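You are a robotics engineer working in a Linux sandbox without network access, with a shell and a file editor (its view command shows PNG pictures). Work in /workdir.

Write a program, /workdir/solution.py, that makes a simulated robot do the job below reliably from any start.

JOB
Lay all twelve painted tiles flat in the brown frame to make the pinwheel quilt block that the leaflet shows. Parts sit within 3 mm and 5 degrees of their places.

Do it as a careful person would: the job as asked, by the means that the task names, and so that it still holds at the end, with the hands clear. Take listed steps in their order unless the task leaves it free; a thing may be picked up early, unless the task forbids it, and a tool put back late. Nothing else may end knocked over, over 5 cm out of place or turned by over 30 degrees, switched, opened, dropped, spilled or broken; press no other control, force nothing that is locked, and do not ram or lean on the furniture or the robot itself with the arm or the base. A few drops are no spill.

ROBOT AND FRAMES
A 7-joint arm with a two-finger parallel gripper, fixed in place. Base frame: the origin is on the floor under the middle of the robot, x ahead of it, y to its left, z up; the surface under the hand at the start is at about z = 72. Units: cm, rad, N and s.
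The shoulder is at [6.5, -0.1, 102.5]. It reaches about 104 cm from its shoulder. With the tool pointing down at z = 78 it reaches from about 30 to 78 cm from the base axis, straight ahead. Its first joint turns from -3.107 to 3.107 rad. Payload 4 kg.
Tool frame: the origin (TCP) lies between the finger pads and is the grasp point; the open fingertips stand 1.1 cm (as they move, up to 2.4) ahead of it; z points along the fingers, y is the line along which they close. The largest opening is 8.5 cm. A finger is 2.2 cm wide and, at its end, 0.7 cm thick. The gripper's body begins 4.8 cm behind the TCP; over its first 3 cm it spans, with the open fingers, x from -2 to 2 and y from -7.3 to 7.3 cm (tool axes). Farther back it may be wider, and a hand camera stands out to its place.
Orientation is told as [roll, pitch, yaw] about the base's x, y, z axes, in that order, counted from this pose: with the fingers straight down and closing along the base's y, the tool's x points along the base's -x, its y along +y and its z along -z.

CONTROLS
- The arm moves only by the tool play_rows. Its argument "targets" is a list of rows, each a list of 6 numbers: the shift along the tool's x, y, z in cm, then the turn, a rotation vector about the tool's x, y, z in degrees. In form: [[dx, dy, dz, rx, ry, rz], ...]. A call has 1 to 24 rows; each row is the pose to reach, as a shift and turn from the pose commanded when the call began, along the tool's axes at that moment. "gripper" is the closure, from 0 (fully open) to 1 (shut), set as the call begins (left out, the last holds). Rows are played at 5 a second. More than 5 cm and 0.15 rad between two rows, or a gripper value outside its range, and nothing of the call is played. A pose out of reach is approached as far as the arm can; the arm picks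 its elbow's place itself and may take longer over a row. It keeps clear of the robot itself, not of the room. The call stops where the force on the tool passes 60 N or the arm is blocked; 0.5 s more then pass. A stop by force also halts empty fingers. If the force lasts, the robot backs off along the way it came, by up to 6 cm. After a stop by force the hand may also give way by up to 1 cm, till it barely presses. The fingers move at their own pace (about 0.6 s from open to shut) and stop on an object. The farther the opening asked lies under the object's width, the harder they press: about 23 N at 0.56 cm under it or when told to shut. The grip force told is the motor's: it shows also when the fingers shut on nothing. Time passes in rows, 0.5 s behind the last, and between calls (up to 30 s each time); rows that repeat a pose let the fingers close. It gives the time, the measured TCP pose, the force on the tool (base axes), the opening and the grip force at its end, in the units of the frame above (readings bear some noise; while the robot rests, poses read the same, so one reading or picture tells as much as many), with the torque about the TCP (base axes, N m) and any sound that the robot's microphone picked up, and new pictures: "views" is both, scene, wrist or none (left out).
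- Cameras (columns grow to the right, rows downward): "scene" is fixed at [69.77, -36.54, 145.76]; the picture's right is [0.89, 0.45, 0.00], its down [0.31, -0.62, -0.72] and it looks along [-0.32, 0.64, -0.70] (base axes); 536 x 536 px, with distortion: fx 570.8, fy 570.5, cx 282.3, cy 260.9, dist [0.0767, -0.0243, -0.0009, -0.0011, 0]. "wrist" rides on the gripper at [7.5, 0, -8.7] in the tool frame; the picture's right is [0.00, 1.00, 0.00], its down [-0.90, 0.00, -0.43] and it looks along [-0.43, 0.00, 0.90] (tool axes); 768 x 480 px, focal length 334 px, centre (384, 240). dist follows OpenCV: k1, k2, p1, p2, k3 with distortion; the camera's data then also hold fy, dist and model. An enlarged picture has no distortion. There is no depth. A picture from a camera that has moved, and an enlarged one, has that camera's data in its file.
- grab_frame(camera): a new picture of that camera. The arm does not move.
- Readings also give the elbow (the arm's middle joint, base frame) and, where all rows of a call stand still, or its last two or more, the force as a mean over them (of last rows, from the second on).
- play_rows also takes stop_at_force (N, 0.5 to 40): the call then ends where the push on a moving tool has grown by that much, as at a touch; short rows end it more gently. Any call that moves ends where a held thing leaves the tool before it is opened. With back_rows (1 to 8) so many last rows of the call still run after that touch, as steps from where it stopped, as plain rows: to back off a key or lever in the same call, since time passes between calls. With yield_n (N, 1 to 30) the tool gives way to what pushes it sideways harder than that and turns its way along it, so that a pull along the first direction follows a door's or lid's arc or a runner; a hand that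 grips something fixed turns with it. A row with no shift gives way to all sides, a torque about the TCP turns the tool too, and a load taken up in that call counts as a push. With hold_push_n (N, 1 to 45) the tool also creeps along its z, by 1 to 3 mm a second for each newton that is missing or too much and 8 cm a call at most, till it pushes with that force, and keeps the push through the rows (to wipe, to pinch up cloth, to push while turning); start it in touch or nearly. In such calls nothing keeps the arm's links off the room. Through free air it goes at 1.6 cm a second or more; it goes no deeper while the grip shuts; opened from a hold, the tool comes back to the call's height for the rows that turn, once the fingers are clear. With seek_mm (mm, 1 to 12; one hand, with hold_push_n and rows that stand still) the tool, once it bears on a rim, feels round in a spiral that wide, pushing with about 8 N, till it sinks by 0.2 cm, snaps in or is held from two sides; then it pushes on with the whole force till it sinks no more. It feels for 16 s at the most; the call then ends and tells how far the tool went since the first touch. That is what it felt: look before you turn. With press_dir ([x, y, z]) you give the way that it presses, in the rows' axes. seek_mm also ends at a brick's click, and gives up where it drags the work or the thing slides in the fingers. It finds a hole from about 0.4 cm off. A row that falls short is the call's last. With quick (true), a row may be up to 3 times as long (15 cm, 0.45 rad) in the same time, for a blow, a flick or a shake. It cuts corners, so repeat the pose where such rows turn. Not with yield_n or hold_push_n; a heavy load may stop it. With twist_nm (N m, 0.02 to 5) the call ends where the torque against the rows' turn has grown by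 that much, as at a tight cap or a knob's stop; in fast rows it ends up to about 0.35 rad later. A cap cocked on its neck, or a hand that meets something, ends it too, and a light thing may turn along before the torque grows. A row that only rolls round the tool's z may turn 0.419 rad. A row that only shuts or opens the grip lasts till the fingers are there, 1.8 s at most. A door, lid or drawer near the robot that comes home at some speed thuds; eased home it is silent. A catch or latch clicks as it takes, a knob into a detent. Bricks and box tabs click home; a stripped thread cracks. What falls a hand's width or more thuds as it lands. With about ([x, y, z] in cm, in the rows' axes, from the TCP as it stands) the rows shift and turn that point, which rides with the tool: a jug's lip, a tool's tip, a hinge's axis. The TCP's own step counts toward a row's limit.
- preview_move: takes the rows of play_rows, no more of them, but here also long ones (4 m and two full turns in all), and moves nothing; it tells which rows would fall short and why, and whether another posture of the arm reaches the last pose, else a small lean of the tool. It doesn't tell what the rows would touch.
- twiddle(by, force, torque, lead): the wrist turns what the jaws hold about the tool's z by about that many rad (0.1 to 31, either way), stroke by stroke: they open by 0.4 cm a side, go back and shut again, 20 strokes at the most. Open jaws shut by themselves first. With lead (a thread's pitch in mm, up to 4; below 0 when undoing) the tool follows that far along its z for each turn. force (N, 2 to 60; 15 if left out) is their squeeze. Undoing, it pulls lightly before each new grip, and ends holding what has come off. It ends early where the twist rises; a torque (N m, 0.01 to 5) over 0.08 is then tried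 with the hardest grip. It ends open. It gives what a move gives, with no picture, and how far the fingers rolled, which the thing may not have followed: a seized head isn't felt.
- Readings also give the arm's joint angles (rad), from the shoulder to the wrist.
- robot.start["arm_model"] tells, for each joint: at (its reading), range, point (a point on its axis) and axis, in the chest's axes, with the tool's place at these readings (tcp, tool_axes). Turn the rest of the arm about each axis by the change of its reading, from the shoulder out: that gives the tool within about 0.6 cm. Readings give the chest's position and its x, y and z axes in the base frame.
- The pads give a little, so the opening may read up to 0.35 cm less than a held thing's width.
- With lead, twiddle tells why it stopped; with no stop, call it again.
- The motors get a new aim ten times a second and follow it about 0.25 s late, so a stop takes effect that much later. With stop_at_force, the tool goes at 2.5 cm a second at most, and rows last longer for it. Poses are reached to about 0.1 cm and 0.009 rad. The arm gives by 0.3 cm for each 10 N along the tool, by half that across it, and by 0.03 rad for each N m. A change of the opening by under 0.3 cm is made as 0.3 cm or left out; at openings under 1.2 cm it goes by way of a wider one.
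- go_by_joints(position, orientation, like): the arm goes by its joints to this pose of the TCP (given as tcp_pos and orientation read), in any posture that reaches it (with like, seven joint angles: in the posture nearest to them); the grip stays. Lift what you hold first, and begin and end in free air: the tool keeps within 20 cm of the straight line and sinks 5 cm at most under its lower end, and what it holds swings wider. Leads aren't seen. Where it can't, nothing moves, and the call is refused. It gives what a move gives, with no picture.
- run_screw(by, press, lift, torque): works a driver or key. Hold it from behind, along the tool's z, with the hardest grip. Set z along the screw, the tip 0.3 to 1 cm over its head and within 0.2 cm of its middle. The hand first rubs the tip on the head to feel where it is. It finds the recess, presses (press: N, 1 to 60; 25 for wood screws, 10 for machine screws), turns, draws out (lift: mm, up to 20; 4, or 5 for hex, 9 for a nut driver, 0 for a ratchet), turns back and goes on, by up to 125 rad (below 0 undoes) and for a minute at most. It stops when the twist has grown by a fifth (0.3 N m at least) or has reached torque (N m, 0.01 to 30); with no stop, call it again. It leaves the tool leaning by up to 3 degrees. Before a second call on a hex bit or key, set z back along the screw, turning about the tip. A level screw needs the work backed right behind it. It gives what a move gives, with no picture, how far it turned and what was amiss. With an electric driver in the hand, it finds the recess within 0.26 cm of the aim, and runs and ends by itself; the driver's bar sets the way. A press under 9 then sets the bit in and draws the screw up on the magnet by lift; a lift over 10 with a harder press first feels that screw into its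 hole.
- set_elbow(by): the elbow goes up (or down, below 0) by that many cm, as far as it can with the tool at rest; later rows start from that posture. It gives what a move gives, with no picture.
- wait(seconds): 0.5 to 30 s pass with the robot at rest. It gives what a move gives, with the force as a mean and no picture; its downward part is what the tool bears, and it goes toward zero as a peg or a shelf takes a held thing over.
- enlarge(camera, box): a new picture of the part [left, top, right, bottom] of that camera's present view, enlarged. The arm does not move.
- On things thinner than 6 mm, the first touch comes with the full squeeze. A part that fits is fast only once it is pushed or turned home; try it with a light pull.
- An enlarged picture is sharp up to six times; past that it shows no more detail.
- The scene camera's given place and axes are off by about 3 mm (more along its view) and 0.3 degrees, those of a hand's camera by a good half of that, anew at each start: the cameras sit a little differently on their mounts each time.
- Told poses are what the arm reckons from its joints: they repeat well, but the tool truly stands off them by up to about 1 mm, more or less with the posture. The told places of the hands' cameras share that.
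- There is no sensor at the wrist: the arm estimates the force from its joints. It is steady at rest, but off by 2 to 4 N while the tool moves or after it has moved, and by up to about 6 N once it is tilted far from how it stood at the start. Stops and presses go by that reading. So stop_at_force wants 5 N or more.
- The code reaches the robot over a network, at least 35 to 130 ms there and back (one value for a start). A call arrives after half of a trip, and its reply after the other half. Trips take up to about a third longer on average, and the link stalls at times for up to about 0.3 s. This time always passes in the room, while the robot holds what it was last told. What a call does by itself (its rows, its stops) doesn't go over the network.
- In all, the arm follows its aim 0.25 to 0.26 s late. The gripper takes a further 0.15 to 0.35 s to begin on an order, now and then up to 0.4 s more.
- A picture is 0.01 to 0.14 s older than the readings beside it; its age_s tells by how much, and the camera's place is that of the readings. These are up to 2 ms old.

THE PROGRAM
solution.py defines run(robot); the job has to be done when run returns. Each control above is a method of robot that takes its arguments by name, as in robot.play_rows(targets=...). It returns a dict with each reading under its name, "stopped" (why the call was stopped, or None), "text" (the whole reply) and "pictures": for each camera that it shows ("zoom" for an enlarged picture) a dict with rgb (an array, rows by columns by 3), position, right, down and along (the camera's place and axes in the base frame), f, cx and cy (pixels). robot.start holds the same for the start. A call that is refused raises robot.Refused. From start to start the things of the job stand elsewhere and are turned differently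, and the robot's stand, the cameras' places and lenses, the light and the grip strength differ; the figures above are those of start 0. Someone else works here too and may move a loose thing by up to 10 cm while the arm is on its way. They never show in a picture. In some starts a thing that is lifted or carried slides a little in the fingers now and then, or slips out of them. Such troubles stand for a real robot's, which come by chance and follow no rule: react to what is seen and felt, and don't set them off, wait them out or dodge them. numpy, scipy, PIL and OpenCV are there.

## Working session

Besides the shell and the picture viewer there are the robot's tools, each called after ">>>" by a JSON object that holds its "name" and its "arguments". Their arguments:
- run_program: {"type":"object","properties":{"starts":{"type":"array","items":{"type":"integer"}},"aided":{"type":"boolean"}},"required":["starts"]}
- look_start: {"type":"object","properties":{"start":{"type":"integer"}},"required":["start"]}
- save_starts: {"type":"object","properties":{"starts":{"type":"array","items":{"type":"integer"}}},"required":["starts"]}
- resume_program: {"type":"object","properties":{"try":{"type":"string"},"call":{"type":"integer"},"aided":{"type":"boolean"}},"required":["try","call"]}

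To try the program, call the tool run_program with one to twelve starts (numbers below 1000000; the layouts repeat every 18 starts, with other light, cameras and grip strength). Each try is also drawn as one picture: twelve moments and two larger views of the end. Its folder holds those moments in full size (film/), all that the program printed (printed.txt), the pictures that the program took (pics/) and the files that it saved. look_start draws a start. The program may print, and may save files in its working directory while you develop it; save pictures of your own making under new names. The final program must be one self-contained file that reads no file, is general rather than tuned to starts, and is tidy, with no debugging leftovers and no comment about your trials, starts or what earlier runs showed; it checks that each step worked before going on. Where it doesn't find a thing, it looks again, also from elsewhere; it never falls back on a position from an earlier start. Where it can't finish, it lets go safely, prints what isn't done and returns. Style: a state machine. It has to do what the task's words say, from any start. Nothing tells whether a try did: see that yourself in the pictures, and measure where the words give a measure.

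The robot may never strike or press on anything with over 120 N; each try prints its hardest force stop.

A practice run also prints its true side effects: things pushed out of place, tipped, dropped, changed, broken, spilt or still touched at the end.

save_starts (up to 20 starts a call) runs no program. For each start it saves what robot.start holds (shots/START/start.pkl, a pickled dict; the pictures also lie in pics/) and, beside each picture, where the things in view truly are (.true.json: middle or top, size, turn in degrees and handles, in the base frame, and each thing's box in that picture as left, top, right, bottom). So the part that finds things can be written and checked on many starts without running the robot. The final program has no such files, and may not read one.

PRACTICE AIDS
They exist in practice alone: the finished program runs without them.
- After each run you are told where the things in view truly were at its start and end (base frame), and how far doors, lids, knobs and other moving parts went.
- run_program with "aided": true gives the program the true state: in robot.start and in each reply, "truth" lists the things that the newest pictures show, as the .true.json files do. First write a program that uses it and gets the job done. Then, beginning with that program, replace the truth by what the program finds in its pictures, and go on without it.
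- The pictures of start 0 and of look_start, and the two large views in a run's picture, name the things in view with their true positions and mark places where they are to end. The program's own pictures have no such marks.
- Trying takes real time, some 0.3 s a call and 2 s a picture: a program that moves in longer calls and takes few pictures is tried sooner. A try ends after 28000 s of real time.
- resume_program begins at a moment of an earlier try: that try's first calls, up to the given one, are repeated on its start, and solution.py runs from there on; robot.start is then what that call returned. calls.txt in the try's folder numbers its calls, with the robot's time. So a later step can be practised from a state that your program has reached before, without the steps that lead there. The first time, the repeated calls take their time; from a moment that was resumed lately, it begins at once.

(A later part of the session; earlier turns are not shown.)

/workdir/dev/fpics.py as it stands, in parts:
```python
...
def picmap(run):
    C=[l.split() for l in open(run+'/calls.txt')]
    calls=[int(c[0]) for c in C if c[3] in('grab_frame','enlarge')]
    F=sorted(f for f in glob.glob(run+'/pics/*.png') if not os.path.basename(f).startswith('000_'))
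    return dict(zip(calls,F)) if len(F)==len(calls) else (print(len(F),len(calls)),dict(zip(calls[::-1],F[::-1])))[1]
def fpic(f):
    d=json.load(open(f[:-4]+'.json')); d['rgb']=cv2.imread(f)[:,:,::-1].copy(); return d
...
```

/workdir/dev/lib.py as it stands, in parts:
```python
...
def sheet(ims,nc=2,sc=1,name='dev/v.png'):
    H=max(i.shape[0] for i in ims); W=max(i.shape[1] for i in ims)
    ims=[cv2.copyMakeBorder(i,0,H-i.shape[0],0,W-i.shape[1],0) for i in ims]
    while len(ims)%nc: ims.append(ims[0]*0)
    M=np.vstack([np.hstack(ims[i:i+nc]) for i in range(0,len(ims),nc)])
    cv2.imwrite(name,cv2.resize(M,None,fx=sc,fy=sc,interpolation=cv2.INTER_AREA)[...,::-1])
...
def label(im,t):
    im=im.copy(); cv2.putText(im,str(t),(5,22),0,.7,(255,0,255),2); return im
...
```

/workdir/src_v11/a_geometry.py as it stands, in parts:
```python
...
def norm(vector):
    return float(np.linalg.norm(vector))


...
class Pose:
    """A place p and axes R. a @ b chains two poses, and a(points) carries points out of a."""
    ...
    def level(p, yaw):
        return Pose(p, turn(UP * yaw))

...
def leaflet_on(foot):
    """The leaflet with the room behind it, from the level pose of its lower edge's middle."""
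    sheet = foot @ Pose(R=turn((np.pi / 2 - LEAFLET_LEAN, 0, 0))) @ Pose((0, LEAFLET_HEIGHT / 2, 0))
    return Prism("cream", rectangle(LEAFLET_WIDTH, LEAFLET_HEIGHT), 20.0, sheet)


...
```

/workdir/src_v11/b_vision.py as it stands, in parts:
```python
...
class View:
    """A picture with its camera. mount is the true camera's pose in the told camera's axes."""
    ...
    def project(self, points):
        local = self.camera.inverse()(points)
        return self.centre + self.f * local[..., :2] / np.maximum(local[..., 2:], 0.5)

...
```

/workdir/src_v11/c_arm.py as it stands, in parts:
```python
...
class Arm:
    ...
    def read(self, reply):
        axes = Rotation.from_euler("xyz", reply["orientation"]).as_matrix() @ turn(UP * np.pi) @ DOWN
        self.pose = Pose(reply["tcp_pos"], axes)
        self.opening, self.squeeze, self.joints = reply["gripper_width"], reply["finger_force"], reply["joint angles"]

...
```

>>> {"name": "run_program", "arguments": {"starts": [71,72,73,74,75,76,77,78,79,80,81,82]}}

```text
start 71: the program ran to its end; ended at 525 s after 355 calls; force stops 0; side effects: none; picture: runs/050_start71/film.png
truly, at the start (base frame, cm): border strip middle [8.7, 63.4, 73.3], turned 46.0 degrees; red triangle tile middle [27.7, 55.5, 73.3], turned 2.0 degrees; cream triangle tile middle [35.2, 18.5, 73.3], turned -107.0 degrees; border strip middle [59.2, 14.4, 73.3], turned 43.0 degrees; yellow triangle tile middle [58.6, 26.8, 73.3], turned 50.0 degrees; cream triangle tile middle [14.2, 59.2, 73.3], turned 93.0 degrees; border strip middle [67.2, 11.3, 73.3], turned -118.0 degrees; red triangle tile middle [53.4, 35.9, 73.3], turned 54.0 degrees; cream triangle tile middle [16.6, 37.7, 73.3], turned -93.0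 degrees; border strip middle [1.7, 71.0, 73.0], turned 41.0 degrees; yellow triangle tile middle [20.6, 72.8, 73.3], turned -60.0 degrees; cream triangle tile middle [47.3, 21.5, 73.3], turned -97.0 degrees; block frame middle [36.1, 41.0, 73.3], turned -45.0 degrees; quilt project board middle [34.6, 39.6, 72.3], turned -45.0 degrees
truly, at the end (base frame, cm): border strip middle [42.1, 45.3, 74.1], turned 135.0 degrees; red triangle tile middle [40.4, 40.9, 74.1], turned 45.0 degrees; cream triangle tile middle [40.3, 41.2, 74.1], turned -135.0 degrees; border strip middle [30.1, 36.8, 74.1], turned 135.0 degrees; yellow triangle tile middle [36.1, 45.3, 74.1], turned 135.0 degrees; cream triangle tile middle [36.0, 45.3, 74.1], turned -45.0 degrees; border strip middle [31.8, 47.1, 74.1], turned -135.0 degrees; red triangle tile middle [31.8, 41.2, 74.1], turned -135.0 degrees; cream triangle tile middle [31.8, 41.0, 74.1], turned 46.0 degrees; border strip middle [40.3, 35.0, 74.1], turned -135.0 degrees; yellow triangle tile middle [35.9, 36.8, 74.1], turned -45.0 degrees; cream triangle tile middle [36.1, 36.8, 74.1], turned 135.0 degrees; block frame middle [36.1, 41.0, 73.3], turned -45.0 degrees; quilt project board middle [34.6, 39.6, 72.3], turned -45.0 degrees; quilt block leaflet middle [56.2, 59.0, 85.3], turned -41.0 degrees
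All twelve tiles lie in their places.

start 72: the program ran to its end; ended at 526 s after 401 calls; force stops 0; side effects: none; picture: runs/050_start72/film.png
truly, at the start (base frame, cm): border strip middle [8.7, 63.4, 73.3], turned 46.0 degrees; red triangle tile middle [29.3, 57.2, 73.3], turned -35.0 degrees; cream triangle tile middle [38.6, 11.3, 72.9], turned 158.0 degrees; border strip middle [59.2, 14.4, 73.3], turned 43.0 degrees; yellow triangle tile middle [58.6, 26.8, 73.3], turned 50.0 degrees; cream triangle tile middle [11.9, 53.4, 73.3], turned -125.0 degrees; border strip middle [59.1, 2.8, 73.3], turned -162.0 degrees; red triangle tile middle [53.7, 34.1, 73.3], turned 69.0 degrees; cream triangle tile middle [17.5, 46.1, 73.3], turned -122.0 degrees; border strip middle [1.2, 65.4, 73.3], turned 38.0 degrees; yellow triangle tile middle [19.1, 63.4, 73.3], turned 145.0 degrees; cream triangle tile middle [42.2, 24.6, 73.3], turned -136.0 degrees; block frame middle [36.1, 41.0, 73.3], turned -45.0 degrees; quilt project board middle [34.6, 39.6, 72.3], turned -45.0 degrees; quilt block leaflet middle [58.3, 57.3, 85.3], turned -39.0 degrees
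truly, at the end (base frame, cm): border strip middle [30.0, 36.8, 74.1], turned 135.0 degrees; red triangle tile middle [40.3, 40.9, 74.1], turned 45.0 degrees; cream triangle tile middle [36.1, 36.7, 74.1], turned 135.0 degrees; border strip middle [31.8, 47.0, 74.1], turned 45.0 degrees; yellow triangle tile middle [35.9, 36.8, 74.1], turned -45.0 degrees; cream triangle tile middle [40.4, 41.1, 74.1], turned -134.0 degrees; border strip middle [40.3, 35.0, 74.1], turned -135.0 degrees; red triangle tile middle [31.8, 41.2, 74.1], turned -135.0 degrees; cream triangle tile middle [36.1, 45.3, 74.1], turned -44.0 degrees; border strip middle [42.1, 45.3, 74.1], turned 135.0 degrees; yellow triangle tile middle [36.2, 45.3, 74.1], turned 136.0 degrees; cream triangle tile middle [31.7, 40.9, 74.1], turned 45.0 degrees; block frame middle [36.1, 41.0, 73.3], turned -45.0 degrees; quilt project board middle [34.6, 39.6, 72.3], turned -45.0 degrees; quilt block leaflet middle [58.3, 57.3, 85.3], turned -39.0 degrees
All twelve tiles lie in their places.

start 73: the program ran to its end; ended at 428 s after 313 calls; force stops 0; side effects: none; picture: runs/050_start73/film.png
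truly, at the start (base frame, cm): border strip middle [46.0, 35.0, 73.3], turned 72.0 degrees; red triangle tile middle [44.6, 22.1, 73.3], turned 103.0 degrees; cream triangle tile middle [42.0, -12.1, 73.3], turned 52.0 degrees; border strip middle [42.0, -31.7, 73.3], turned -2.0 degrees; yellow triangle tile middle [50.4, -22.5, 73.3], turned 5.0 degrees; cream triangle tile middle [31.6, 31.5, 73.3], turned 32.0 degrees; border strip middle [34.8, -21.9, 73.3], turned 4.0 degrees; red triangle tile middle [52.6, -11.8, 73.3], turned 110.0 degrees; cream triangle tile middle [28.0, 17.1, 73.3], turned 116.0 degrees; border strip middle [38.0, 48.4, 73.1], turned -178.0 degrees; yellow triangle tile middle [53.6, 33.8, 73.3], turned 89.0 degrees; cream triangle tile middle [29.9, -32.7, 73.3], turned 94.0 degrees; block frame middle [44.5, 3.5, 73.3], turned -90.0 degrees; quilt project board middle [42.5, 3.5, 72.3], turned -90.0 degrees; quilt block leaflet middle [69.2, 6.8, 85.3], turned -91.0 degrees
truly, at the end (base frame, cm): border strip middle [45.8, 10.7, 74.1], turned 0.0 degrees; red triangle tile middle [41.6, 6.6, 74.1], turned -180.0 degrees; cream triangle tile middle [41.5, 0.4, 74.1], turned 90.0 degrees; border strip middle [37.2, 4.7, 74.1], turned 90.0 degrees; yellow triangle tile middle [47.6, 6.5, 74.1], turned 90.0 degrees; cream triangle tile middle [47.6, 0.5, 74.1], turned 180.0 degrees; border strip middle [51.8, 2.2, 74.1], turned 90.0 degrees; red triangle tile middle [47.4, 0.4, 74.1], turned 0.0 degrees; cream triangle tile middle [41.4, 6.5, 74.1], turned 0.0 degrees; border strip middle [43.3, -3.8, 74.1], turned 180.0 degrees; yellow triangle tile middle [41.4, 0.6, 74.1], turned -90.0 degrees; cream triangle tile middle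 [47.5, 6.6, 74.1], turned -90.0 degrees; block frame middle [44.5, 3.5, 73.3], turned -90.0 degrees; quilt project board middle [42.5, 3.5, 72.3], turned -90.0 degrees; quilt block leaflet middle [69.2, 6.8, 85.3], turned -91.0 degrees
All twelve tiles lie in their places.

start 74: the program ran to its end; ended at 420 s after 304 calls; force stops 0; side effects: none; picture: runs/050_start74/film.png
truly, at the start (base frame, cm): border strip middle [12.2, 59.9, 73.3], turned 46.0 degrees; red triangle tile middle [31.5, 53.1, 73.3], turned 91.0 degrees; cream triangle tile middle [48.8, 25.1, 73.3], turned 127.0 degrees; border strip middle [67.2, 13.9, 73.3], turned 56.0 degrees; yellow triangle tile middle [62.1, 23.3, 73.3], turned 50.0 degrees; cream triangle tile middle [8.9, 46.0, 73.6], turned 17.0 degrees; border strip middle [65.1, 0.1, 73.2], turned 72.0 degrees; red triangle tile middle [56.0, 30.4, 73.3], turned 150.0 degrees; cream triangle tile middle [29.7, 24.3, 73.4], turned -35.0 degrees; border strip middle [6.3, 67.9, 73.2], turned 137.0 degrees; yellow triangle tile middle [15.0, 53.2, 73.3], turned 130.0 degrees; cream triangle tile middle [44.8, 6.4, 73.0], turned 161.0 degrees; block frame middle [39.6, 37.5, 73.3], turned -45.0 degrees; quilt project board middle [38.2, 36.1, 72.3], turned -45.0 degrees; quilt block leaflet middle [56.5, 55.5, 85.3], turned -47.0 degrees
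truly, at the end (base frame, cm): border strip middle [33.6, 33.3, 74.1], turned 135.0 degrees; red triangle tile middle [35.3, 37.6, 74.1], turned -135.0 degrees; cream triangle tile middle [39.5, 41.8, 74.1], turned -45.0 degrees; border strip middle [45.6, 41.7, 74.1], turned 135.0 degrees; yellow triangle tile middle [39.7, 41.8, 74.1], turned 135.0 degrees; cream triangle tile middle [35.2, 37.4, 74.1], turned 45.0 degrees; border strip middle [35.4, 43.5, 74.1], turned 45.0 degrees; red triangle tile middle [43.9, 37.4, 74.1], turned 45.0 degrees; cream triangle tile middle [39.7, 33.2, 74.1], turned 135.0 degrees; border strip middle [43.9, 31.5, 74.1], turned 45.0 degrees; yellow triangle tile middle [39.4, 33.2, 74.1], turned -45.0 degrees; cream triangle tile middle [43.8, 37.5, 74.1], turned -135.0 degrees; block frame middle [39.6, 37.5, 73.3], turned -45.0 degrees; quilt project board middle [38.2, 36.1, 72.3], turned -45.0 degrees; quilt block leaflet middle [56.5, 55.5, 85.3], turned -47.0 degrees
All twelve tiles lie in their places.

start 75: the program ran to its end; ended at 440 s after 323 calls; force stops 0; side effects: none; picture: runs/050_start75/film.png
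truly, at the start (base frame, cm): border strip middle [22.8, 56.4, 73.3], turned 46.0 degrees; red triangle tile middle [43.4, 50.1, 73.3], turned -35.0 degrees; cream triangle tile middle [55.6, 15.4, 73.3], turned 155.0 degrees; border strip middle [73.3, 7.3, 73.3], turned 43.0 degrees; yellow triangle tile middle [72.7, 19.8, 73.3], turned 50.0 degrees; cream triangle tile middle [25.4, 48.5, 73.3], turned -98.0 degrees; border strip middle [81.6, 3.3, 73.3], turned -179.0 degrees; red triangle tile middle [81.6, 23.8, 72.8], turned 12.0 degrees; cream triangle tile middle [28.7, 29.4, 73.1], turned 132.0 degrees; border strip middle [20.8, 67.3, 73.3], turned -89.0 degrees; yellow triangle tile middle [38.1, 59.6, 73.3], turned -75.0 degrees; cream triangle tile middle [64.7, 8.4, 73.3], turned -105.0 degrees
truly, at the end (base frame, cm): border strip middle [56.2, 38.2, 74.1], turned -45.0 degrees; red triangle tile middle [45.9, 34.1, 74.1], turned -135.0 degrees; cream triangle tile middle [54.5, 34.0, 74.1], turned -135.0 degrees; border strip middle [44.2, 29.7, 74.1], turned -45.0 degrees; yellow triangle tile middle [50.1, 29.7, 74.1], turned -45.0 degrees; cream triangle tile middle [50.2, 38.2, 74.1], turned -45.0 degrees; border strip middle [54.4, 27.9, 74.1], turned -135.0 degrees; red triangle tile middle [54.5, 33.8, 74.1], turned 45.0 degrees; cream triangle tile middle [50.3, 29.7, 74.1], turned 136.0 degrees; border strip middle [46.0, 40.0, 74.1], turned -135.0 degrees; yellow triangle tile middle [50.3, 38.2, 74.1], turned 135.0 degrees; cream triangle tile middle [45.9, 33.9, 74.1], turned 45.0 degrees; block frame middle [50.2, 34.0, 73.3], turned -45.0 degrees; quilt project board middle [48.8, 32.5, 72.3], turned -45.0 degrees; quilt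 block leaflet middle [70.1, 52.7, 85.3], turned -50.0 degrees
All twelve tiles lie in their places.

start 76: the program ran to its end; ended at 455 s after 330 calls; force stops 0; side effects: none; picture: runs/050_start76/film.png
truly, at the start (base frame, cm): border strip middle [15.8, 56.4, 73.3], turned 46.0 degrees; red triangle tile middle [30.4, 49.1, 73.3], turned 81.0 degrees; cream triangle tile middle [39.3, 14.3, 73.3], turned 91.0 degrees; border strip middle [66.3, 7.3, 73.3], turned 43.0 degrees; yellow triangle tile middle [65.3, 16.0, 73.3], turned -50.0 degrees; cream triangle tile middle [19.0, 46.4, 73.3], turned -125.0 degrees; border strip middle [71.1, 3.9, 73.3], turned 46.0 degrees; red triangle tile middle [74.8, 23.1, 72.9], turned 12.0 degrees; cream triangle tile middle [27.8, 21.8, 72.7], turned -177.0 degrees; border strip middle [14.3, 68.6, 73.2], turned 84.0 degrees; yellow triangle tile middle [30.0, 63.3, 73.3], turned -125.0 degrees; cream triangle tile middle [48.2, 8.2, 73.3], turned -88.0 degrees
truly, at the end (base frame, cm): border strip middle [49.2, 38.2, 74.1], turned -45.0 degrees; red triangle tile middle [38.9, 34.1, 74.1], turned -135.0 degrees; cream triangle tile middle [43.1, 38.3, 74.1], turned -45.0 degrees; border strip middle [37.1, 29.7, 74.1], turned -45.0 degrees; yellow triangle tile middle [43.3, 38.2, 74.1], turned 135.0 degrees; cream triangle tile middle [38.9, 33.9, 74.1], turned 46.0 degrees; border strip middle [38.9, 40.0, 74.1], turned 45.0 degrees; red triangle tile middle [47.4, 33.8, 74.1], turned 45.0 degrees; cream triangle tile middle [43.2, 29.5, 74.1], turned 135.0 degrees; border strip middle [47.5, 28.0, 74.1], turned 45.0 degrees; yellow triangle tile middle [43.0, 29.7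, 74.1], turned -45.0 degrees; cream triangle tile middle [47.4, 34.0, 74.1], turned -134.0 degrees; block frame middle [43.1, 33.9, 73.3], turned -45.0 degrees; quilt project board middle [41.7, 32.5, 72.3], turned -45.0 degrees; quilt block leaflet middle [59.4, 56.2, 85.3], turned -47.0 degrees
All twelve tiles lie in their places.

start 77: the program ran to its end; ended at 503 s after 355 calls; force stops 0; side effects: none; picture: runs/050_start77/film.png
truly, at the start (base frame, cm): border strip middle [22.8, 63.4, 73.3], turned 46.0 degrees; red triangle tile middle [43.4, 57.2, 73.3], turned -35.0 degrees; cream triangle tile middle [42.4, 25.8, 73.3], turned 112.0 degrees; border strip middle [73.3, 14.4, 73.3], turned 43.0 degrees; yellow triangle tile middle [72.7, 26.8, 73.3], turned 50.0 degrees; cream triangle tile middle [18.2, 49.0, 73.3], turned 75.0 degrees; border strip middle [76.6, 3.7, 73.2], turned 9.0 degrees; red triangle tile middle [61.6, 30.0, 73.3], turned 142.0 degrees; cream triangle tile middle [31.1, 46.9, 73.3], turned 52.0 degrees; border strip middle [20.1, 72.4, 73.3], turned -123.0 degrees; yellow triangle tile middle [33.3, 63.4, 73.3], turned 145.0 degrees; cream triangle tile middle [51.8, 17.7, 73.3], turned 46.0 degrees; quilt project board middle [48.8, 39.6, 72.3], turned -45.0 degrees; block frame middle [50.2, 41.0, 73.3], turned -45.0 degrees
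truly, at the end (base frame, cm): border strip middle [44.2, 36.8, 74.1], turned -45.0 degrees; red triangle tile middle [45.9, 41.2, 74.1], turned -135.0 degrees; cream triangle tile middle [50.1, 45.3, 74.1], turned -45.0 degrees; border strip middle [56.2, 45.3, 74.1], turned -45.0 degrees; yellow triangle tile middle [50.1, 36.7, 74.1], turned -45.0 degrees; cream triangle tile middle [50.3, 36.7, 74.1], turned 135.0 degrees; border strip middle [46.0, 47.0, 74.1], turned 45.0 degrees; red triangle tile middle [54.5, 40.9, 74.1], turned 44.0 degrees; cream triangle tile middle [54.4, 41.0, 74.1], turned -135.0 degrees; border strip middle [54.5, 35.1, 74.1], turned -135.0 degrees; yellow triangle tile middle [50.3, 45.3, 74.1], turned 135.0 degrees; cream triangle tile middle [45.9, 40.9, 74.1], turned 45.0 degrees; block frame middle [50.2, 41.0, 73.3], turned -45.0 degrees; quilt project board middle [48.8, 39.6, 72.3], turned -45.0 degrees; quilt block leaflet middle [63.8, 63.2, 85.3], turned -42.0 degrees
All twelve tiles lie in their places.

start 78: the program ran to its end; ended at 471 s after 326 calls; force stops 0; side effects: none; picture: runs/050_start78/film.png
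truly, at the start (base frame, cm): border strip middle [37.4, 38.2, 73.3], turned -86.0 degrees; red triangle tile middle [58.4, 18.7, 73.3], turned 12.0 degrees; cream triangle tile middle [36.8, -18.7, 73.3], turned -69.0 degrees; border strip middle [47.0, -36.7, 73.3], turned -2.0 degrees; yellow triangle tile middle [55.4, -27.5, 73.3], turned 5.0 degrees; cream triangle tile middle [31.3, 27.0, 73.1], turned 90.0 degrees; border strip middle [48.9, -46.3, 73.1], turned -3.0 degrees; red triangle tile middle [53.5, -17.6, 73.3], turned -180.0 degrees; cream triangle tile middle [33.6, -0.1, 73.5], turned -78.0 degrees; border strip middle [46.9, 24.9, 73.3], turned 95.0 degrees; yellow triangle tile middle [56.5, 31.6, 73.3], turned 160.0 degrees; cream triangle tile middle [41.6, -29.8, 73.3], turned -150.0 degrees; block frame middle [49.5, -1.5, 73.3], turned -90.0 degrees; quilt project board middle [47.5, -1.5, 72.3], turned -90.0 degrees; quilt block leaflet middle [76.0, -3.9, 85.3], turned -89.0 degrees
truly, at the end (base frame, cm): border strip middle [42.2, -0.2, 74.1], turned 90.0 degrees; red triangle tile middle [52.5, -4.6, 74.1], turned 1.0 degrees; cream triangle tile middle [52.6, -4.5, 74.1], turned 180.0 degrees; border strip middle [56.8, -2.8, 74.1], turned -90.0 degrees; yellow triangle tile middle [52.6, 1.4, 74.1], turned 90.0 degrees; cream triangle tile middle [46.4, 1.5, 74.1], turned 0.0 degrees; border strip middle [48.2, -8.8, 74.1], turned 180.0 degrees; red triangle tile middle [46.6, 1.6, 74.1], turned 180.0 degrees; cream triangle tile middle [46.5, -4.6, 74.1], turned 90.0 degrees; border strip middle [50.8, 5.7, 74.1], turned -180.0 degrees; yellow triangle tile middle [46.4, -4.4, 74.1], turned -90.0 degrees; cream triangle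 tile middle [52.5, 1.6, 74.1], turned -90.0 degrees; block frame middle [49.5, -1.5, 73.3], turned -90.0 degrees; quilt project board middle [47.5, -1.5, 72.3], turned -90.0 degrees; quilt block leaflet middle [76.0, -3.9, 85.3], turned -89.0 degrees
All twelve tiles lie in their places.

start 79: the program ran to its end; ended at 415 s after 305 calls; force stops 0; side effects: none; picture: runs/050_start79/film.png
truly, at the start (base frame, cm): border strip middle [19.3, 59.9, 73.3], turned 46.0 degrees; red triangle tile middle [40.1, 56.1, 73.3], turned -77.0 degrees; cream triangle tile middle [52.5, 7.4, 73.3], turned -169.0 degrees; border strip middle [73.6, 12.5, 73.3], turned -133.0 degrees; yellow triangle tile middle [72.2, 22.3, 73.3], turned -127.0 degrees; cream triangle tile middle [22.3, 49.5, 73.3], turned 30.0 degrees; border strip middle [70.6, -0.3, 73.3], turned 26.0 degrees; red triangle tile middle [64.8, 31.5, 73.3], turned -34.0 degrees; cream triangle tile middle [42.6, 19.5, 73.3], turned -102.0 degrees; border strip middle [13.0, 65.9, 73.3], turned -171.0 degrees; yellow triangle tile middle [35.2, 67.4, 73.3], turned -47.0 degrees; cream triangle tile middle [58.2, 16.8, 73.3], turned -101.0 degrees
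truly, at the end (base frame, cm): border strip middle [52.7, 41.7, 74.1], turned -45.0 degrees; red triangle tile middle [42.4, 37.7, 74.1], turned -135.0 degrees; cream triangle tile middle [46.6, 41.8, 74.1], turned -45.0 degrees; border strip middle [40.6, 33.3, 74.1], turned 135.0 degrees; yellow triangle tile middle [46.8, 41.8, 74.1], turned 136.0 degrees; cream triangle tile middle [46.7, 33.2, 74.1], turned 135.0 degrees; border strip middle [42.4, 43.5, 74.1], turned 45.0 degrees; red triangle tile middle [50.9, 37.3, 74.1], turned 45.0 degrees; cream triangle tile middle [42.4, 37.4, 74.1], turned 45.0 degrees; border strip middle [50.9, 31.5, 74.1], turned -135.0 degrees; yellow triangle tile middle [46.6, 33.2, 74.1], turned -45.0 degrees; cream triangle tile middle [50.9, 37.5, 74.1], turned -134.0 degrees; block frame middle [46.7, 37.5, 73.3], turned -45.0 degrees; quilt project board middle [45.2, 36.1, 72.3], turned -45.0 degrees; quilt block leaflet middle [67.0, 53.2, 85.3], turned -46.0 degrees
All twelve tiles lie in their places.

start 80: the program ran to its end; ended at 543 s after 373 calls; force stops 0; side effects: none; picture: runs/050_start80/film.png
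truly, at the start (base frame, cm): border strip middle [16.7, 56.6, 73.3], turned -135.0 degrees; red triangle tile middle [34.4, 67.5, 73.3], turned -156.0 degrees; cream triangle tile middle [51.7, 17.2, 73.3], turned -8.0 degrees; border strip middle [69.8, 10.8, 73.3], turned 43.0 degrees; yellow triangle tile middle [70.6, 25.4, 73.3], turned 65.0 degrees; cream triangle tile middle [17.5, 48.5, 73.3], turned 36.0 degrees; border strip middle [72.2, 4.9, 73.3], turned -119.0 degrees; red triangle tile middle [82.2, 13.0, 73.3], turned -68.0 degrees; cream triangle tile middle [32.8, 26.5, 73.2], turned 117.0 degrees; border strip middle [9.4, 64.2, 73.2], turned -23.0 degrees; yellow triangle tile middle [23.9, 69.3, 73.3], turned 49.0 degrees; cream triangle tile middle [58.6, 26.0, 73.3], turned -120.0 degrees
truly, at the end (base frame, cm): border strip middle [52.7, 41.7, 74.1], turned 135.0 degrees; red triangle tile middle [50.9, 37.3, 74.1], turned 45.0 degrees; cream triangle tile middle [46.6, 41.8, 74.1], turned -45.0 degrees; border strip middle [40.6, 33.2, 74.1], turned -45.0 degrees; yellow triangle tile middle [46.5, 33.2, 74.1], turned -45.0 degrees; cream triangle tile middle [50.9, 37.5, 74.1], turned -135.0 degrees; border strip middle [42.4, 43.5, 74.1], turned 45.0 degrees; red triangle tile middle [42.4, 37.6, 74.1], turned -136.0 degrees; cream triangle tile middle [46.7, 33.2, 74.1], turned 135.0 degrees; border strip middle [50.9, 31.4, 74.1], turned 45.0 degrees; yellow triangle tile middle [46.8, 41.8, 74.1], turned 135.0 degrees; cream triangle tile middle [42.4, 37.4, 74.1], turned 45.0 degrees; block frame middle [46.7, 37.5, 73.3], turned -45.0 degrees; quilt project board middle [45.2, 36.1, 72.3], turned -45.0 degrees; quilt block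 leaflet middle [66.3, 56.8, 85.3], turned -50.0 degrees
All twelve tiles lie in their places.

start 81: the program ran to its end; ended at 510 s after 385 calls; force stops 0; side effects: none; picture: runs/050_start81/film.png
truly, at the start (base frame, cm): border strip middle [17.2, 60.1, 73.3], turned -139.0 degrees; red triangle tile middle [42.7, 56.0, 73.3], turned 175.0 degrees; cream triangle tile middle [41.4, 18.1, 73.2], turned -90.0 degrees; border strip middle [69.8, 10.8, 73.3], turned 43.0 degrees; yellow triangle tile middle [69.7, 21.5, 73.3], turned 4.0 degrees; cream triangle tile middle [13.6, 44.4, 73.0], turned -149.0 degrees; border strip middle [75.7, 2.5, 73.2], turned 9.0 degrees; red triangle tile middle [64.4, 31.9, 73.3], turned 89.0 degrees; cream triangle tile middle [23.3, 39.4, 73.3], turned -142.0 degrees; border strip middle [20.4, 73.1, 73.3], turned -38.0 degrees; yellow triangle tile middle [27.1, 58.5, 73.3], turned 105.0 degrees; cream triangle tile middle [61.1, 11.9, 73.3], turned -105.0 degrees
truly, at the end (base frame, cm): border strip middle [52.7, 41.7, 74.1], turned 135.0 degrees; red triangle tile middle [50.9, 37.4, 74.1], turned 44.0 degrees; cream triangle tile middle [46.7, 33.2, 74.1], turned 134.0 degrees; border strip middle [42.4, 43.5, 74.1], turned 45.0 degrees; yellow triangle tile middle [46.8, 41.8, 74.1], turned 135.0 degrees; cream triangle tile middle [42.4, 37.5, 74.1], turned 45.0 degrees; border strip middle [40.6, 33.2, 74.1], turned -45.0 degrees; red triangle tile middle [42.4, 37.7, 74.1], turned -135.0 degrees; cream triangle tile middle [51.0, 37.5, 74.1], turned -135.0 degrees; border strip middle [50.9, 31.5, 74.1], turned 44.0 degrees; yellow triangle tile middle [46.5, 33.2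, 74.1], turned -44.0 degrees; cream triangle tile middle [46.6, 41.8, 74.1], turned -45.0 degrees; block frame middle [46.7, 37.5, 73.3], turned -45.0 degrees; quilt project board middle [45.2, 36.1, 72.3], turned -45.0 degrees; quilt block leaflet middle [72.4, 50.6, 85.3], turned -42.0 degrees
All twelve tiles lie in their places.

start 82: the program ran to its end; ended at 479 s after 337 calls; force stops 0; side effects: none; picture: runs/050_start82/film.png
truly, at the start (base frame, cm): border strip middle [12.2, 67.0, 73.3], turned 46.0 degrees; red triangle tile middle [30.1, 66.1, 73.3], turned 131.0 degrees; cream triangle tile middle [33.7, 25.1, 73.1], turned -139.0 degrees; border strip middle [62.7, 17.9, 73.3], turned 43.0 degrees; yellow triangle tile middle [62.1, 30.4, 73.3], turned 50.0 degrees; cream triangle tile middle [15.4, 57.0, 73.3], turned -125.0 degrees; border strip middle [68.1, 9.6, 73.2], turned 74.0 degrees; red triangle tile middle [56.3, 36.8, 73.3], turned -15.0 degrees; cream triangle tile middle [22.0, 40.4, 73.3], turned -121.0 degrees; border strip middle [6.6, 69.9, 73.3], turned 58.0 degrees; yellow triangle tile middle [24.9, 74.7, 73.3], turned 157.0 degrees; cream triangle tile middle [52.3, 20.1, 73.3], turned -32.0 degrees
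truly, at the end (base frame, cm): border strip middle [45.6, 48.8, 74.1], turned 135.0 degrees; red triangle tile middle [43.8, 44.5, 74.1], turned 45.0 degrees; cream triangle tile middle [39.6, 40.3, 74.1], turned 135.0 degrees; border strip middle [35.3, 50.6, 74.1], turned 45.0 degrees; yellow triangle tile middle [39.7, 48.9, 74.1], turned 135.0 degrees; cream triangle tile middle [39.5, 48.9, 74.1], turned -45.0 degrees; border strip middle [43.8, 38.6, 74.1], turned 45.0 degrees; red triangle tile middle [35.3, 44.7, 74.1], turned -135.0 degrees; cream triangle tile middle [35.3, 44.5, 74.1], turned 45.0 degrees; border strip middle [33.6, 40.3, 74.1], turned 135.0 degrees; yellow triangle tile middle [39.5, 40.3, 74.1], turned -45.0 degrees; cream triangle tile middle [43.9, 44.6, 74.1], turned -134.0 degrees; block frame middle [39.6, 44.6, 73.3], turned -45.0 degrees; quilt project board middle [38.2, 43.1, 72.3], turned -45.0 degrees; quilt block leaflet middle [55.4, 67.4, 85.3], turned -44.0 degrees
All twelve tiles lie in their places.
```

```bash
cd /workdir && ls runs/050_start72 && ls runs/050_start72/film | head -30 && sed -n 1,30p runs/050_start72/calls.txt | cut -c1-220; cat dev/fpics.py; grep -rl "truly" runs/050_start72 | head
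```

```text
calls.txt
film
film.png
pics
printed.txt
solution.py
00_0s.png
01_24s.png
02_63s.png
03_90s.png
04_115s.png
05_144s.png
06_183s.png
07_227s.png
08_282s.png
09_350s.png
10_433s.png
11_526s.png
1 0.1 s grab_frame
2 11.7 s go_by_joints
3 12.6 s play_rows
4 12.7 s grab_frame
5 15.9 s play_rows
6 16.9 s play_rows
7 21.8 s play_rows
8 23.5 s play_rows
9 25.1 s play_rows
10 25.1 s grab_frame
11 27.1 s play_rows
12 27.1 s grab_frame
13 29.3 s play_rows
14 29.4 s grab_frame
15 31.5 s play_rows
16 31.6 s grab_frame
17 33.5 s play_rows
18 33.6 s grab_frame
19 37.6 s play_rows
20 37.6 s grab_frame
21 39.2 s play_rows
22 39.3 s grab_frame
23 41.4 s play_rows
24 41.4 s grab_frame
25 46.8 s play_rows
26 46.9 s grab_frame
27 48.8 s play_rows
28 48.8 s grab_frame
29 63.4 s play_rows
30 63.5 s grab_frame
# pictures of a final-build run by call number: python3 dev/fpics.py RUN call call ...
__name__='x'; exec(open('/workdir/dev/t6.py').read())
import glob,json,os
def picmap(run):
    C=[l.split() for l in open(run+'/calls.txt')]
    calls=[int(c[0]) for c in C if c[3] in('grab_frame','enlarge')]
    F=sorted(f for f in glob.glob(run+'/pics/*.png') if not os.path.basename(f).startswith('000_'))
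    return dict(zip(calls,F)) if len(F)==len(calls) else (print(len(F),len(calls)),dict(zip(calls[::-1],F[::-1])))[1]
def fpic(f):
    d=json.load(open(f[:-4]+'.json')); d['rgb']=cv2.imread(f)[:,:,::-1].copy(); return d
if sys.argv[0].endswith('fpics.py'):
    M=picmap(sys.argv[1]); ims=[]
    for a in sys.argv[2:]:
        i=min(k for k in M if k>=int(a)); ims.append(label(cv2.resize(fpic(M[i])['rgb'],(768,480))[:400],f'{i}'))
    sheet(ims,3,.6)
```

```bash
cd /workdir && cat > dev/ends.py <<'EOF'
import numpy as np
E={
71:"36.1 41.0 -45|b42.1 45.3 135;r40.4 40.9 45;c40.3 41.2 -135;b30.1 36.8 135;y36.1 45.3 135;c36.0 45.3 -45;b31.8 47.1 -135;r31.8 41.2 -135;c31.8 41.0 46;b40.3 35.0 -135;y35.9 36.8 -45;c36.1 36.8 135",
72:"36.1 41.0 -45|b30.0 36.8 135;r40.3 40.9 45;c36.1 36.7 135;b31.8 47.0 45;y35.9 36.8 -45;c40.4 41.1 -134;b40.3 35.0 -135;r31.8 41.2 -135;c36.1 45.3 -44;b42.1 45.3 135;y36.2 45.3 136;c31.7 40.9 45",
73:"44.5 3.5 -90|b45.8 10.7 0;r41.6 6.6 -180;c41.5 0.4 90;b37.2 4.7 90;y47.6 6.5 90;c47.6 0.5 180;b51.8 2.2 90;r47.4 0.4 0;c41.4 6.5 0;b43.3 -3.8 180;y41.4 0.6 -90;c47.5 6.6 -90",
74:"39.6 37.5 -45|b33.6 33.3 135;r35.3 37.6 -135;c39.5 41.8 -45;b45.6 41.7 135;y39.7 41.8 135;c35.2 37.4 45;b35.4 43.5 45;r43.9 37.4 45;c39.7 33.2 135;b43.9 31.5 45;y39.4 33.2 -45;c43.8 37.5 -135",
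75:"50.2 34.0 -45|b56.2 38.2 -45;r45.9 34.1 -135;c54.5 34.0 -135;b44.2 29.7 -45;y50.1 29.7 -45;c50.2 38.2 -45;b54.4 27.9 -135;r54.5 33.8 45;c50.3 29.7 136;b46.0 40.0 -135;y50.3 38.2 135;c45.9 33.9 45",
76:"43.1 33.9 -45|b49.2 38.2 -45;r38.9 34.1 -135;c43.1 38.3 -45;b37.1 29.7 -45;y43.3 38.2 135;c38.9 33.9 46;b38.9 40.0 45;r47.4 33.8 45;c43.2 29.5 135;b47.5 28.0 45;y43.0 29.7 -45;c47.4 34.0 -134",
77:"50.2 41.0 -45|b44.2 36.8 -45;r45.9 41.2 -135;c50.1 45.3 -45;b56.2 45.3 -45;y50.1 36.7 -45;c50.3 36.7 135;b46.0 47.0 45;r54.5 40.9 44;c54.4 41.0 -135;b54.5 35.1 -135;y50.3 45.3 135;c45.9 40.9 45",
78:"49.5 -1.5 -90|b42.2 -0.2 90;r52.5 -4.6 1;c52.6 -4.5 180;b56.8 -2.8 -90;y52.6 1.4 90;c46.4 1.5 0;b48.2 -8.8 180;r46.6 1.6 180;c46.5 -4.6 90;b50.8 5.7 -180;y46.4 -4.4 -90;c52.5 1.6 -90",
79:"46.7 37.5 -45|b52.7 41.7 -45;r42.4 37.7 -135;c46.6 41.8 -45;b40.6 33.3 135;y46.8 41.8 136;c46.7 33.2 135;b42.4 43.5 45;r50.9 37.3 45;c42.4 37.4 45;b50.9 31.5 -135;y46.6 33.2 -45;c50.9 37.5 -134",
80:"46.7 37.5 -45|b52.7 41.7 135;r50.9 37.3 45;c46.6 41.8 -45;b40.6 33.2 -45;y46.5 33.2 -45;c50.9 37.5 -135;b42.4 43.5 45;r42.4 37.6 -136;c46.7 33.2 135;b50.9 31.4 45;y46.8 41.8 135;c42.4 37.4 45",
81:"46.7 37.5 -45|b52.7 41.7 135;r50.9 37.4 44;c46.7 33.2 134;b42.4 43.5 45;y46.8 41.8 135;c42.4 37.5 45;b40.6 33.2 -45;r42.4 37.7 -135;c51.0 37.5 -135;b50.9 31.5 44;y46.5 33.2 -44;c46.6 41.8 -45",
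82:"39.6 44.6 -45|b45.6 48.8 135;r43.8 44.5 45;c39.6 40.3 135;b35.3 50.6 45;y39.7 48.9 135;c39.5 48.9 -45;b43.8 38.6 45;r35.3 44.7 -135;c35.3 44.5 45;b33.6 40.3 135;y39.5 40.3 -45;c43.9 44.6 -134"}
R=lambda d:np.array([[np.cos(np.radians(d)),-np.sin(np.radians(d))],[np.sin(np.radians(d)),np.cos(np.radians(d))]])
S=[('b',R(90*k)@[1.2,7.2],90*k,180) for k in range(4)]+[('yr'[k%2],R(90*k)@[-3,3],90*k+180,360) for k in range(4)]+[('c',R(90*k)@[3,3],90*k,360) for k in range(4)]
for n,s in E.items():
    f,T=s.split('|'); fx,fy,fa=map(float,f.split()); used=set(); D=[];A=[]
    for t in T.split(';'):
        x,y,a=map(float,t[1:].split()); p=R(-fa)@[x-fx,y-fy]
        d,i=min((np.linalg.norm(p-q),i) for i,(c,q,_,_) in enumerate(S) if c==t[0]); used.add(i); per=S[i][3]
        D.append(d); A.append(abs((a-fa-S[i][2]+per/2)%per-per/2))
    print(n,len(used),'worst mm %.1f'%(10*max(D)),'worst deg',max(A))
EOF
python3 dev/ends.py
cat > dev/seq.py <<'EOF'
# compact call sequence of final-build runs: pictures (.) enlarged (E) and moves
import sys
for run in sys.argv[1:]:
    C=[l.split() for l in open(run+'/calls.txt')]
    s=''.join({'grab_frame':'o','enlarge':'E','play_rows':'-'}.get(c[3],'J') for c in C)
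    print(run[-7:],len(C),s.count('E'),s.count('o'),s)
EOF
python3 dev/seq.py runs/050_*; cat runs/050_*/printed.txt | sort | uniq -c
```

```text
71 12 worst mm 2.1 worst deg 90.0
72 12 worst mm 2.1 worst deg 90.0
73 12 worst mm 1.4 worst deg 90.0
74 12 worst mm 2.1 worst deg 90.0
75 12 worst mm 2.1 worst deg 90.0
76 12 worst mm 2.1 worst deg 90.0
77 12 worst mm 2.1 worst deg 90.0
78 12 worst mm 1.4 worst deg 90.0
79 12 worst mm 2.1 worst deg 90.0
80 12 worst mm 2.1 worst deg 90.0
81 12 worst mm 2.1 worst deg 91.0
82 12 worst mm 1.2 worst deg 90.0
start71 355 28 81 oJ-o-----o-o-o-o-o-o-o-o-o-o-o-o-----o--o--o----E-E-o-o-----o--o--o----E-E-o-o-----o--o--o----E-E-o-o--------o-o-o-----o--o--o----E-E-o-o-----o--o--o----E-E-o-o-----o--o--o----E-E-o-o-----o--o--o----E-E-o-o-----o--o--o----E-E-o-o-----o--o--o----E-E-o-o-----o--o--o----E-E-o-o--------o-E-E-o-o------J-o-----E-E-o-o-----o--o--o----E-E-o-o-----o--o--o----E-E
start72 401 32 93 oJ-o-----o-o-o-o-o-o-o-o-o-o-o-o-----o--o--o----E-E-o-o-----o--o--o----E-E-o-o-----o--o--o----E-E-o-o-------o-o-o-----o--o--o----E-E-o-o-----o--o--o----E-E-o-o-----o--o--o----E-E-o-o-----o--o--o----E-E-o-o-----o--o--o----E-E-o-o-----o--o--o----E-E-o-o-----o--o--o----E-E-o-o--------o-E-E-o-o------o-----E-E-o-o--o-o-o-o-o-----o--o--o----E-E-o-o--------o-E-E-o-o-o------o-----E-E-o-o-----o--o--o----E-E
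start73 313 24 75 oJ-o-----o-o-o-o-o-o-o-o-o-o-o-o-----o--o--o----E-E-o-o----o-o-----o--o--o----E-E-o-o-o-----o--o--o----E-E-o-o-----o--o--o----E-E-o-o-----o--o--o----E-E-o-o-----o--o--o----E-E-o-o-----o--o--o----E-E-o-o-----o--o--o----E-E-o-o-----o--o--o----E-E-o-o-----o--o--o----E-E-o-o-----o--o--o----E-E-o-o-----o--o--o----E-E
start74 304 24 72 oJ-o-----o-o-o-o-o-o-o-o-o-o-o-o-----o--o--o----E-E-o-o-----o--o--o----E-E-o-o-----o--o--o----E-E-o-o-----o--o--o----E-E-o-o-----o--o--o----E-E-o-o-----o--o--o----E-E-o-o-----o--o--o----E-E-o-o-----o--o--o----E-E-o-o-----o--o--o----E-E-o-o-----o--o--o----E-E-o-o-----o--o--o----E-E-o-o-----o--o--o----E-E
start75 323 26 75 oJ-o-----o-o-o-o-o-o-o-o-o-o-o-o-----o--o--o----E-E-o-o-----o--o--o----E-E-o-o-----o--o--o----E-E-o-o-----o--o--o----E-E-o-o-----o--o--o----E-E-o-o------o-----E-E-o-o-----o--o--o----E-E-o-o-----o--o--o----E-E-o-o-----o--o--o----E-E-o-o-----o--o--o----E-E-o-o-----o--o--o----E-E-o-o-----o--o--o----E-E-o-o-----o--o--o----E-E
start76 330 26 78 oJ-o-----o-o-o-o-o-o-o-o-o-o-o-o-----o--o--o----E-E-o-o-----o--o--o----E-E-o-o-----o--o--o----E-E-o-o-----o--o--o----E-E-o-o-----o--o--o----E-E-o-o------o-----E-E-o-o--o-o-o-----o--o--o----E-E-o-o-----o--o--o----E-E-o-o-----o--o--o----E-E-o-o-----o--o--o----E-E-o-o-----o--o--o----E-E-o-o-----o--o--o----E-E-o-o-----o--o--o----E-E
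start77 355 30 83 oJ-o-----o-o-o-o-o-o-o-o-o-o-o-o--o-o-o-o-o-----o--o--o----E-E-o-o-----o--o--o----E-E-o------E-E-o-o-----o--o--o----E-E-o-o-----o--o--o----E-E-o-o-----o--o--o----E-E-o-o------o--o--o---o-E-E-o------E-E-o-o-----o--o--o----E-E-o-o-----o--o--o----E-E-o-o-----o--o--o----E-E-o-o-------o-E-E-o-o-----o--o--o----E-E-o-o-----o--o--o----E-E-o-o-----o--o--o----E-E
start78 326 26 75 oJ-o-----o-o-o-o-o-o-o-o-o-o-o-o-----o--o--o----E-E-o-o-----o--o--o----E-E-o-o-----o--o--o----E-E-o-o------o--o--o----E-E-o-o-----o--o--o----E-E-o-o-----o--o--o----E-E-o-o-----o--o--o----E-E-o-o------o--o--o----E-E-o-o------o--o--o----E-E-o-o-----o--o--o----E-E-o-o-----o--o--o----E-E-o-o------o-----E-E-o-o-----o--o--o----E-E
start79 305 24 72 oJ-o-----o-o-o-o-o-o-o-o-o-o-o-o-----o--o--o----E-E-o-o-----o--o--o----E-E-o-o-----o--o--o----E-E-o-o-----o--o--o----E-E-o-o-----o--o--o----E-E-o-o-----o--o--o----E-E-o-o-----o--o--o----E-E-o-o-----o--o--o----E-E-o-o-----o--o--o----E-E-o-o-----o--o--o----E-E-o-o-----o--o--o----E-E-o-o------o--o--o----E-E
start80 373 28 88 oJ-o-----o-o-o-o-o-o-o-o-o-o-o-o-----o--o--o----E-E-o-o-----o--o--o----E-E-o-o-------o-o-o-----o--o--o----E-E-o-o-----o--o--o----E-E-o-o--o-o-o-----o--o--o----E-E-o-o--------o-o-o------o-----E-E-o-o--o-o-o-o-o------o--o--o----E-E-o-o------o--o--o----E-E-o-o-----o--o--o----E-E-o-o--------o-E-E-o------E-E-o-o-----o--o--o----E-E-o-o-----o--o--o----E-E-o-o-----o--o--o----E-E
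start81 385 32 89 oJ-o-----o-o-o-o-o-o-o-o-o-o-o-o-----o--o--o----E-E-o-o-----o--o--o----E-E-o-o-o-----o--o--o----E-E-o-o-o-----o--o--o----E-E-o-o-----o--o--o----E-E-o-o-----o--o--o----E-E-o-o-----o--o--o----E-E-o-o-----o--o--o----E-E-o-o-----o--o--o----E-E-o-o--------o-E-E-o-o------o-----E-E-o-o--o-o-o-----o--o--o----E-E-o-o--------o-E-E-o-o--------o-E-E-o-o-----o--o--o----E-E-o-o-----o--o--o----E-E
start82 337 26 80 oJ-o-----o-o-o-o-o-o-o-o-o-o-o-o-----o--o--o----E-E-o-o-----o--o--o----E-E-o-o-----o--o--o----E-E-o-o-----o--o--o----E-E-o-o------o--o--o----E-E-o-o-----o--o--o----E-E-o-o--o-o-o-o-o-----o--o--o----E-E-o-o------o-----E-E-o-o-----o--o--o----E-E-o-o------o--o--o----E-E-o-o------o--o--o----E-E-o-o-----o--o--o----E-E-o-o-----o--o--o----E-E
     12 All twelve tiles lie in their places.
```

```bash
cd /workdir && cat >> dev/ends.py <<'EOF'
print('per colour, turn relative to the frame, by patch (all 12 runs):')
from collections import defaultdict
G=defaultdict(list)
for n,s in E.items():
    f,T=s.split('|'); fx,fy,fa=map(float,f.split())
    for t in T.split(';'):
        x,y,a=map(float,t[1:].split()); p=R(-fa)@[x-fx,y-fy]; per=180 if t[0]=='b' else 360
        G[t[0],tuple(int(v) for v in np.round(p))].append((a-fa+45)%per-45)
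for k,v in sorted(G.items()): print(k,len(v),min(v),max(v))
EOF
python3 dev/ends.py | tail -13
cat > dev/cmp.py <<'EOF'
__name__='x'; exec(open('/workdir/dev/fpics.py').read())
ims=[]
for run,F in (('runs/050_start73',Pose.level((44.5,3.5,74.8),-np.pi/2)),('runs/050_start80',Pose.level((46.7,37.5,74.8),-np.pi/4))):
    M=picmap(run); d=fpic(M[max(M)]); v=View(d)
    xs=np.linspace(-11,11,420); P=F(np.stack([*np.meshgrid(xs,-xs),np.zeros((420,420))],-1))
    ims.append(cv2.remap(d['rgb'],v.project(P).astype(np.float32),None,cv2.INTER_LINEAR))
n=73; d=fpic('runs/050_start73/pics/000_scene.png')
best=None
for f in sorted(glob.glob('runs/050_start73/pics/*wrist.png'))[:14]:
    d=fpic(f); v=View(d); lp=leaflet_on(Pose.level((69.2,6.8,72),np.radians(-91))@Pose((0,-9.6,0)))
    xs=np.linspace(-22,22,610); ys=np.linspace(16,-16,420); P=lp.pose(np.stack([*np.meshgrid(xs,ys),np.zeros((420,610))],-1))
    im=cv2.remap(d['rgb'],v.project(P).astype(np.float32),None,cv2.INTER_LINEAR); s=(im.sum(2)>0).mean()*((v.camera.p-lp.pose.p)@lp.pose.R[:,2]>3)
    if best is None or s>best[0]: best=(s,im)
d=fpic('runs/050_start73/pics/000_scene.png'); v=View(d)
cv2.imwrite('dev/v.png',np.vstack([np.hstack([ims[0],ims[1],np.zeros((420,380,3),np.uint8)]),np.hstack([best[1],cv2.remap(d['rgb'],v.project(P).astype(np.float32),None,cv2.INTER_CUBIC)])])[:,:,::-1])
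EOF
python3 dev/cmp.py
```

```text
per colour, turn relative to the frame, by patch (all 12 runs):
('b', (-7, 1)) 12 90.0 90.0
('b', (-1, -7)) 12 0.0 0.0
('b', (1, 7)) 12 0.0 0.0
('b', (7, -1)) 12 89.0 90.0
('c', (-3, -3)) 12 90.0 91.0
('c', (-3, 3)) 12 0.0 1.0
('c', (3, -3)) 12 179.0 181.0
('c', (3, 3)) 12 270.0 271.0
('r', (-3, -3)) 12 269.0 270.0
('r', (3, 3)) 12 89.0 91.0
('y', (-3, 3)) 12 180.0 181.0
('y', (3, -3)) 12 0.0 1.0
```

View /workdir/dev/v.png

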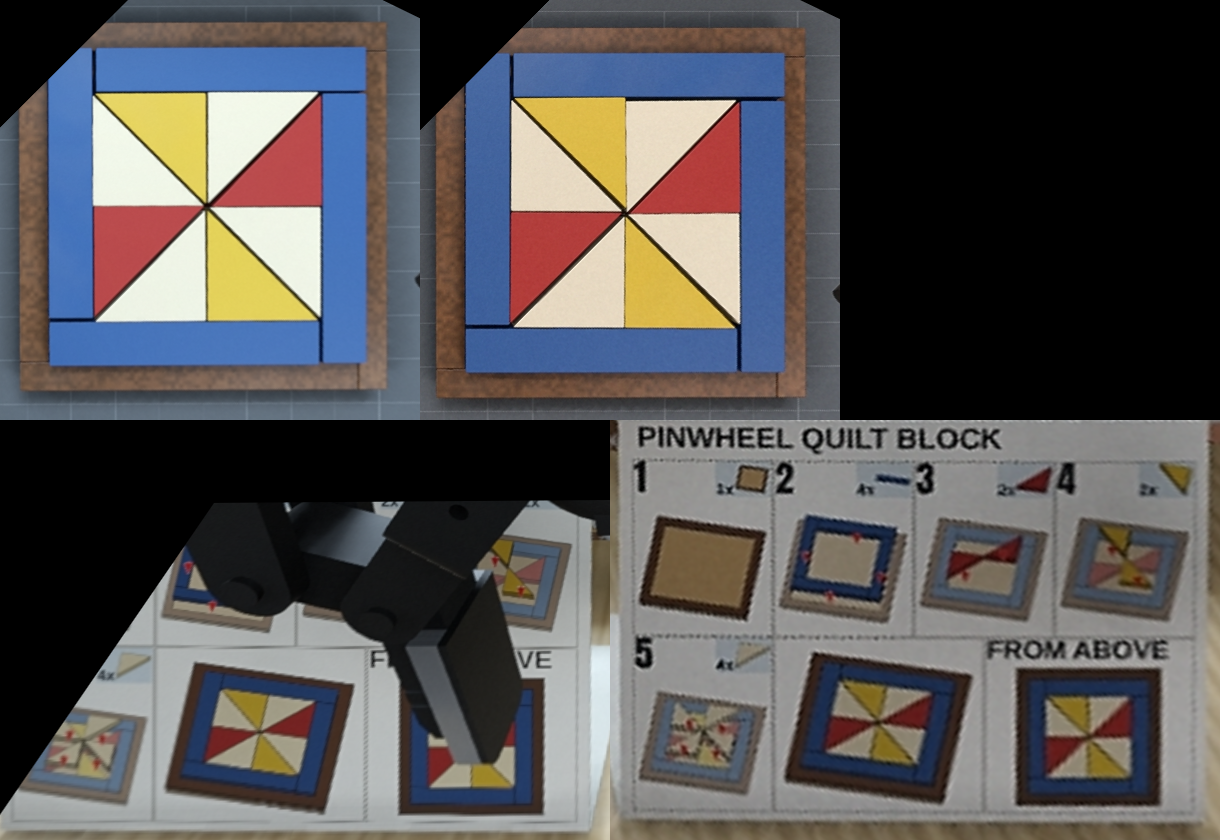

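```bash
cd /workdir && cat > dev/odd.py <<'EOF'
__name__='x'; exec(open('/workdir/dev/fpics.py').read())
import re
ims=[]
for run in sorted(glob.glob('runs/050_*')):
    C=[l.split() for l in open(run+'/calls.txt')]
    s=''.join({'grab_frame':'o','enlarge':'E','play_rows':'-'}.get(c[3],'J') for c in C); M=picmap(run)
    for m in re.finditer(r'o-{7,}o|o--o---o|E-o-o----o',s):
        i=m.end(); j=max(k for k in M if k<i); print(run[-7:],i,m.group(),s[i:i+8])
        for k in (j,i): ims.append(label(cv2.resize(fpic(M[k])['rgb'],(768,480))[:420],f'{run[-2:]}:{k}'))
sheet(ims,6,.34)
EOF
python3 dev/odd.py
```

```text
start71 110 o--------o -o-o----
start71 284 o--------o -E-E-o-o
start72 109 o-------o -o-o----
start72 283 o--------o -E-E-o-o
start72 353 o--------o -E-E-o-o
start73 60 E-o-o----o -o-----o
start77 186 o--o---o -E-E-o--
start77 282 o-------o -E-E-o-o
start80 86 o-------o -o-o----
start80 175 o--------o -o-o----
start80 289 o--------o -E-E-o--
start81 252 o--------o -E-E-o-o
start81 318 o--------o -E-E-o-o
start81 335 o--------o -E-E-o-o
```

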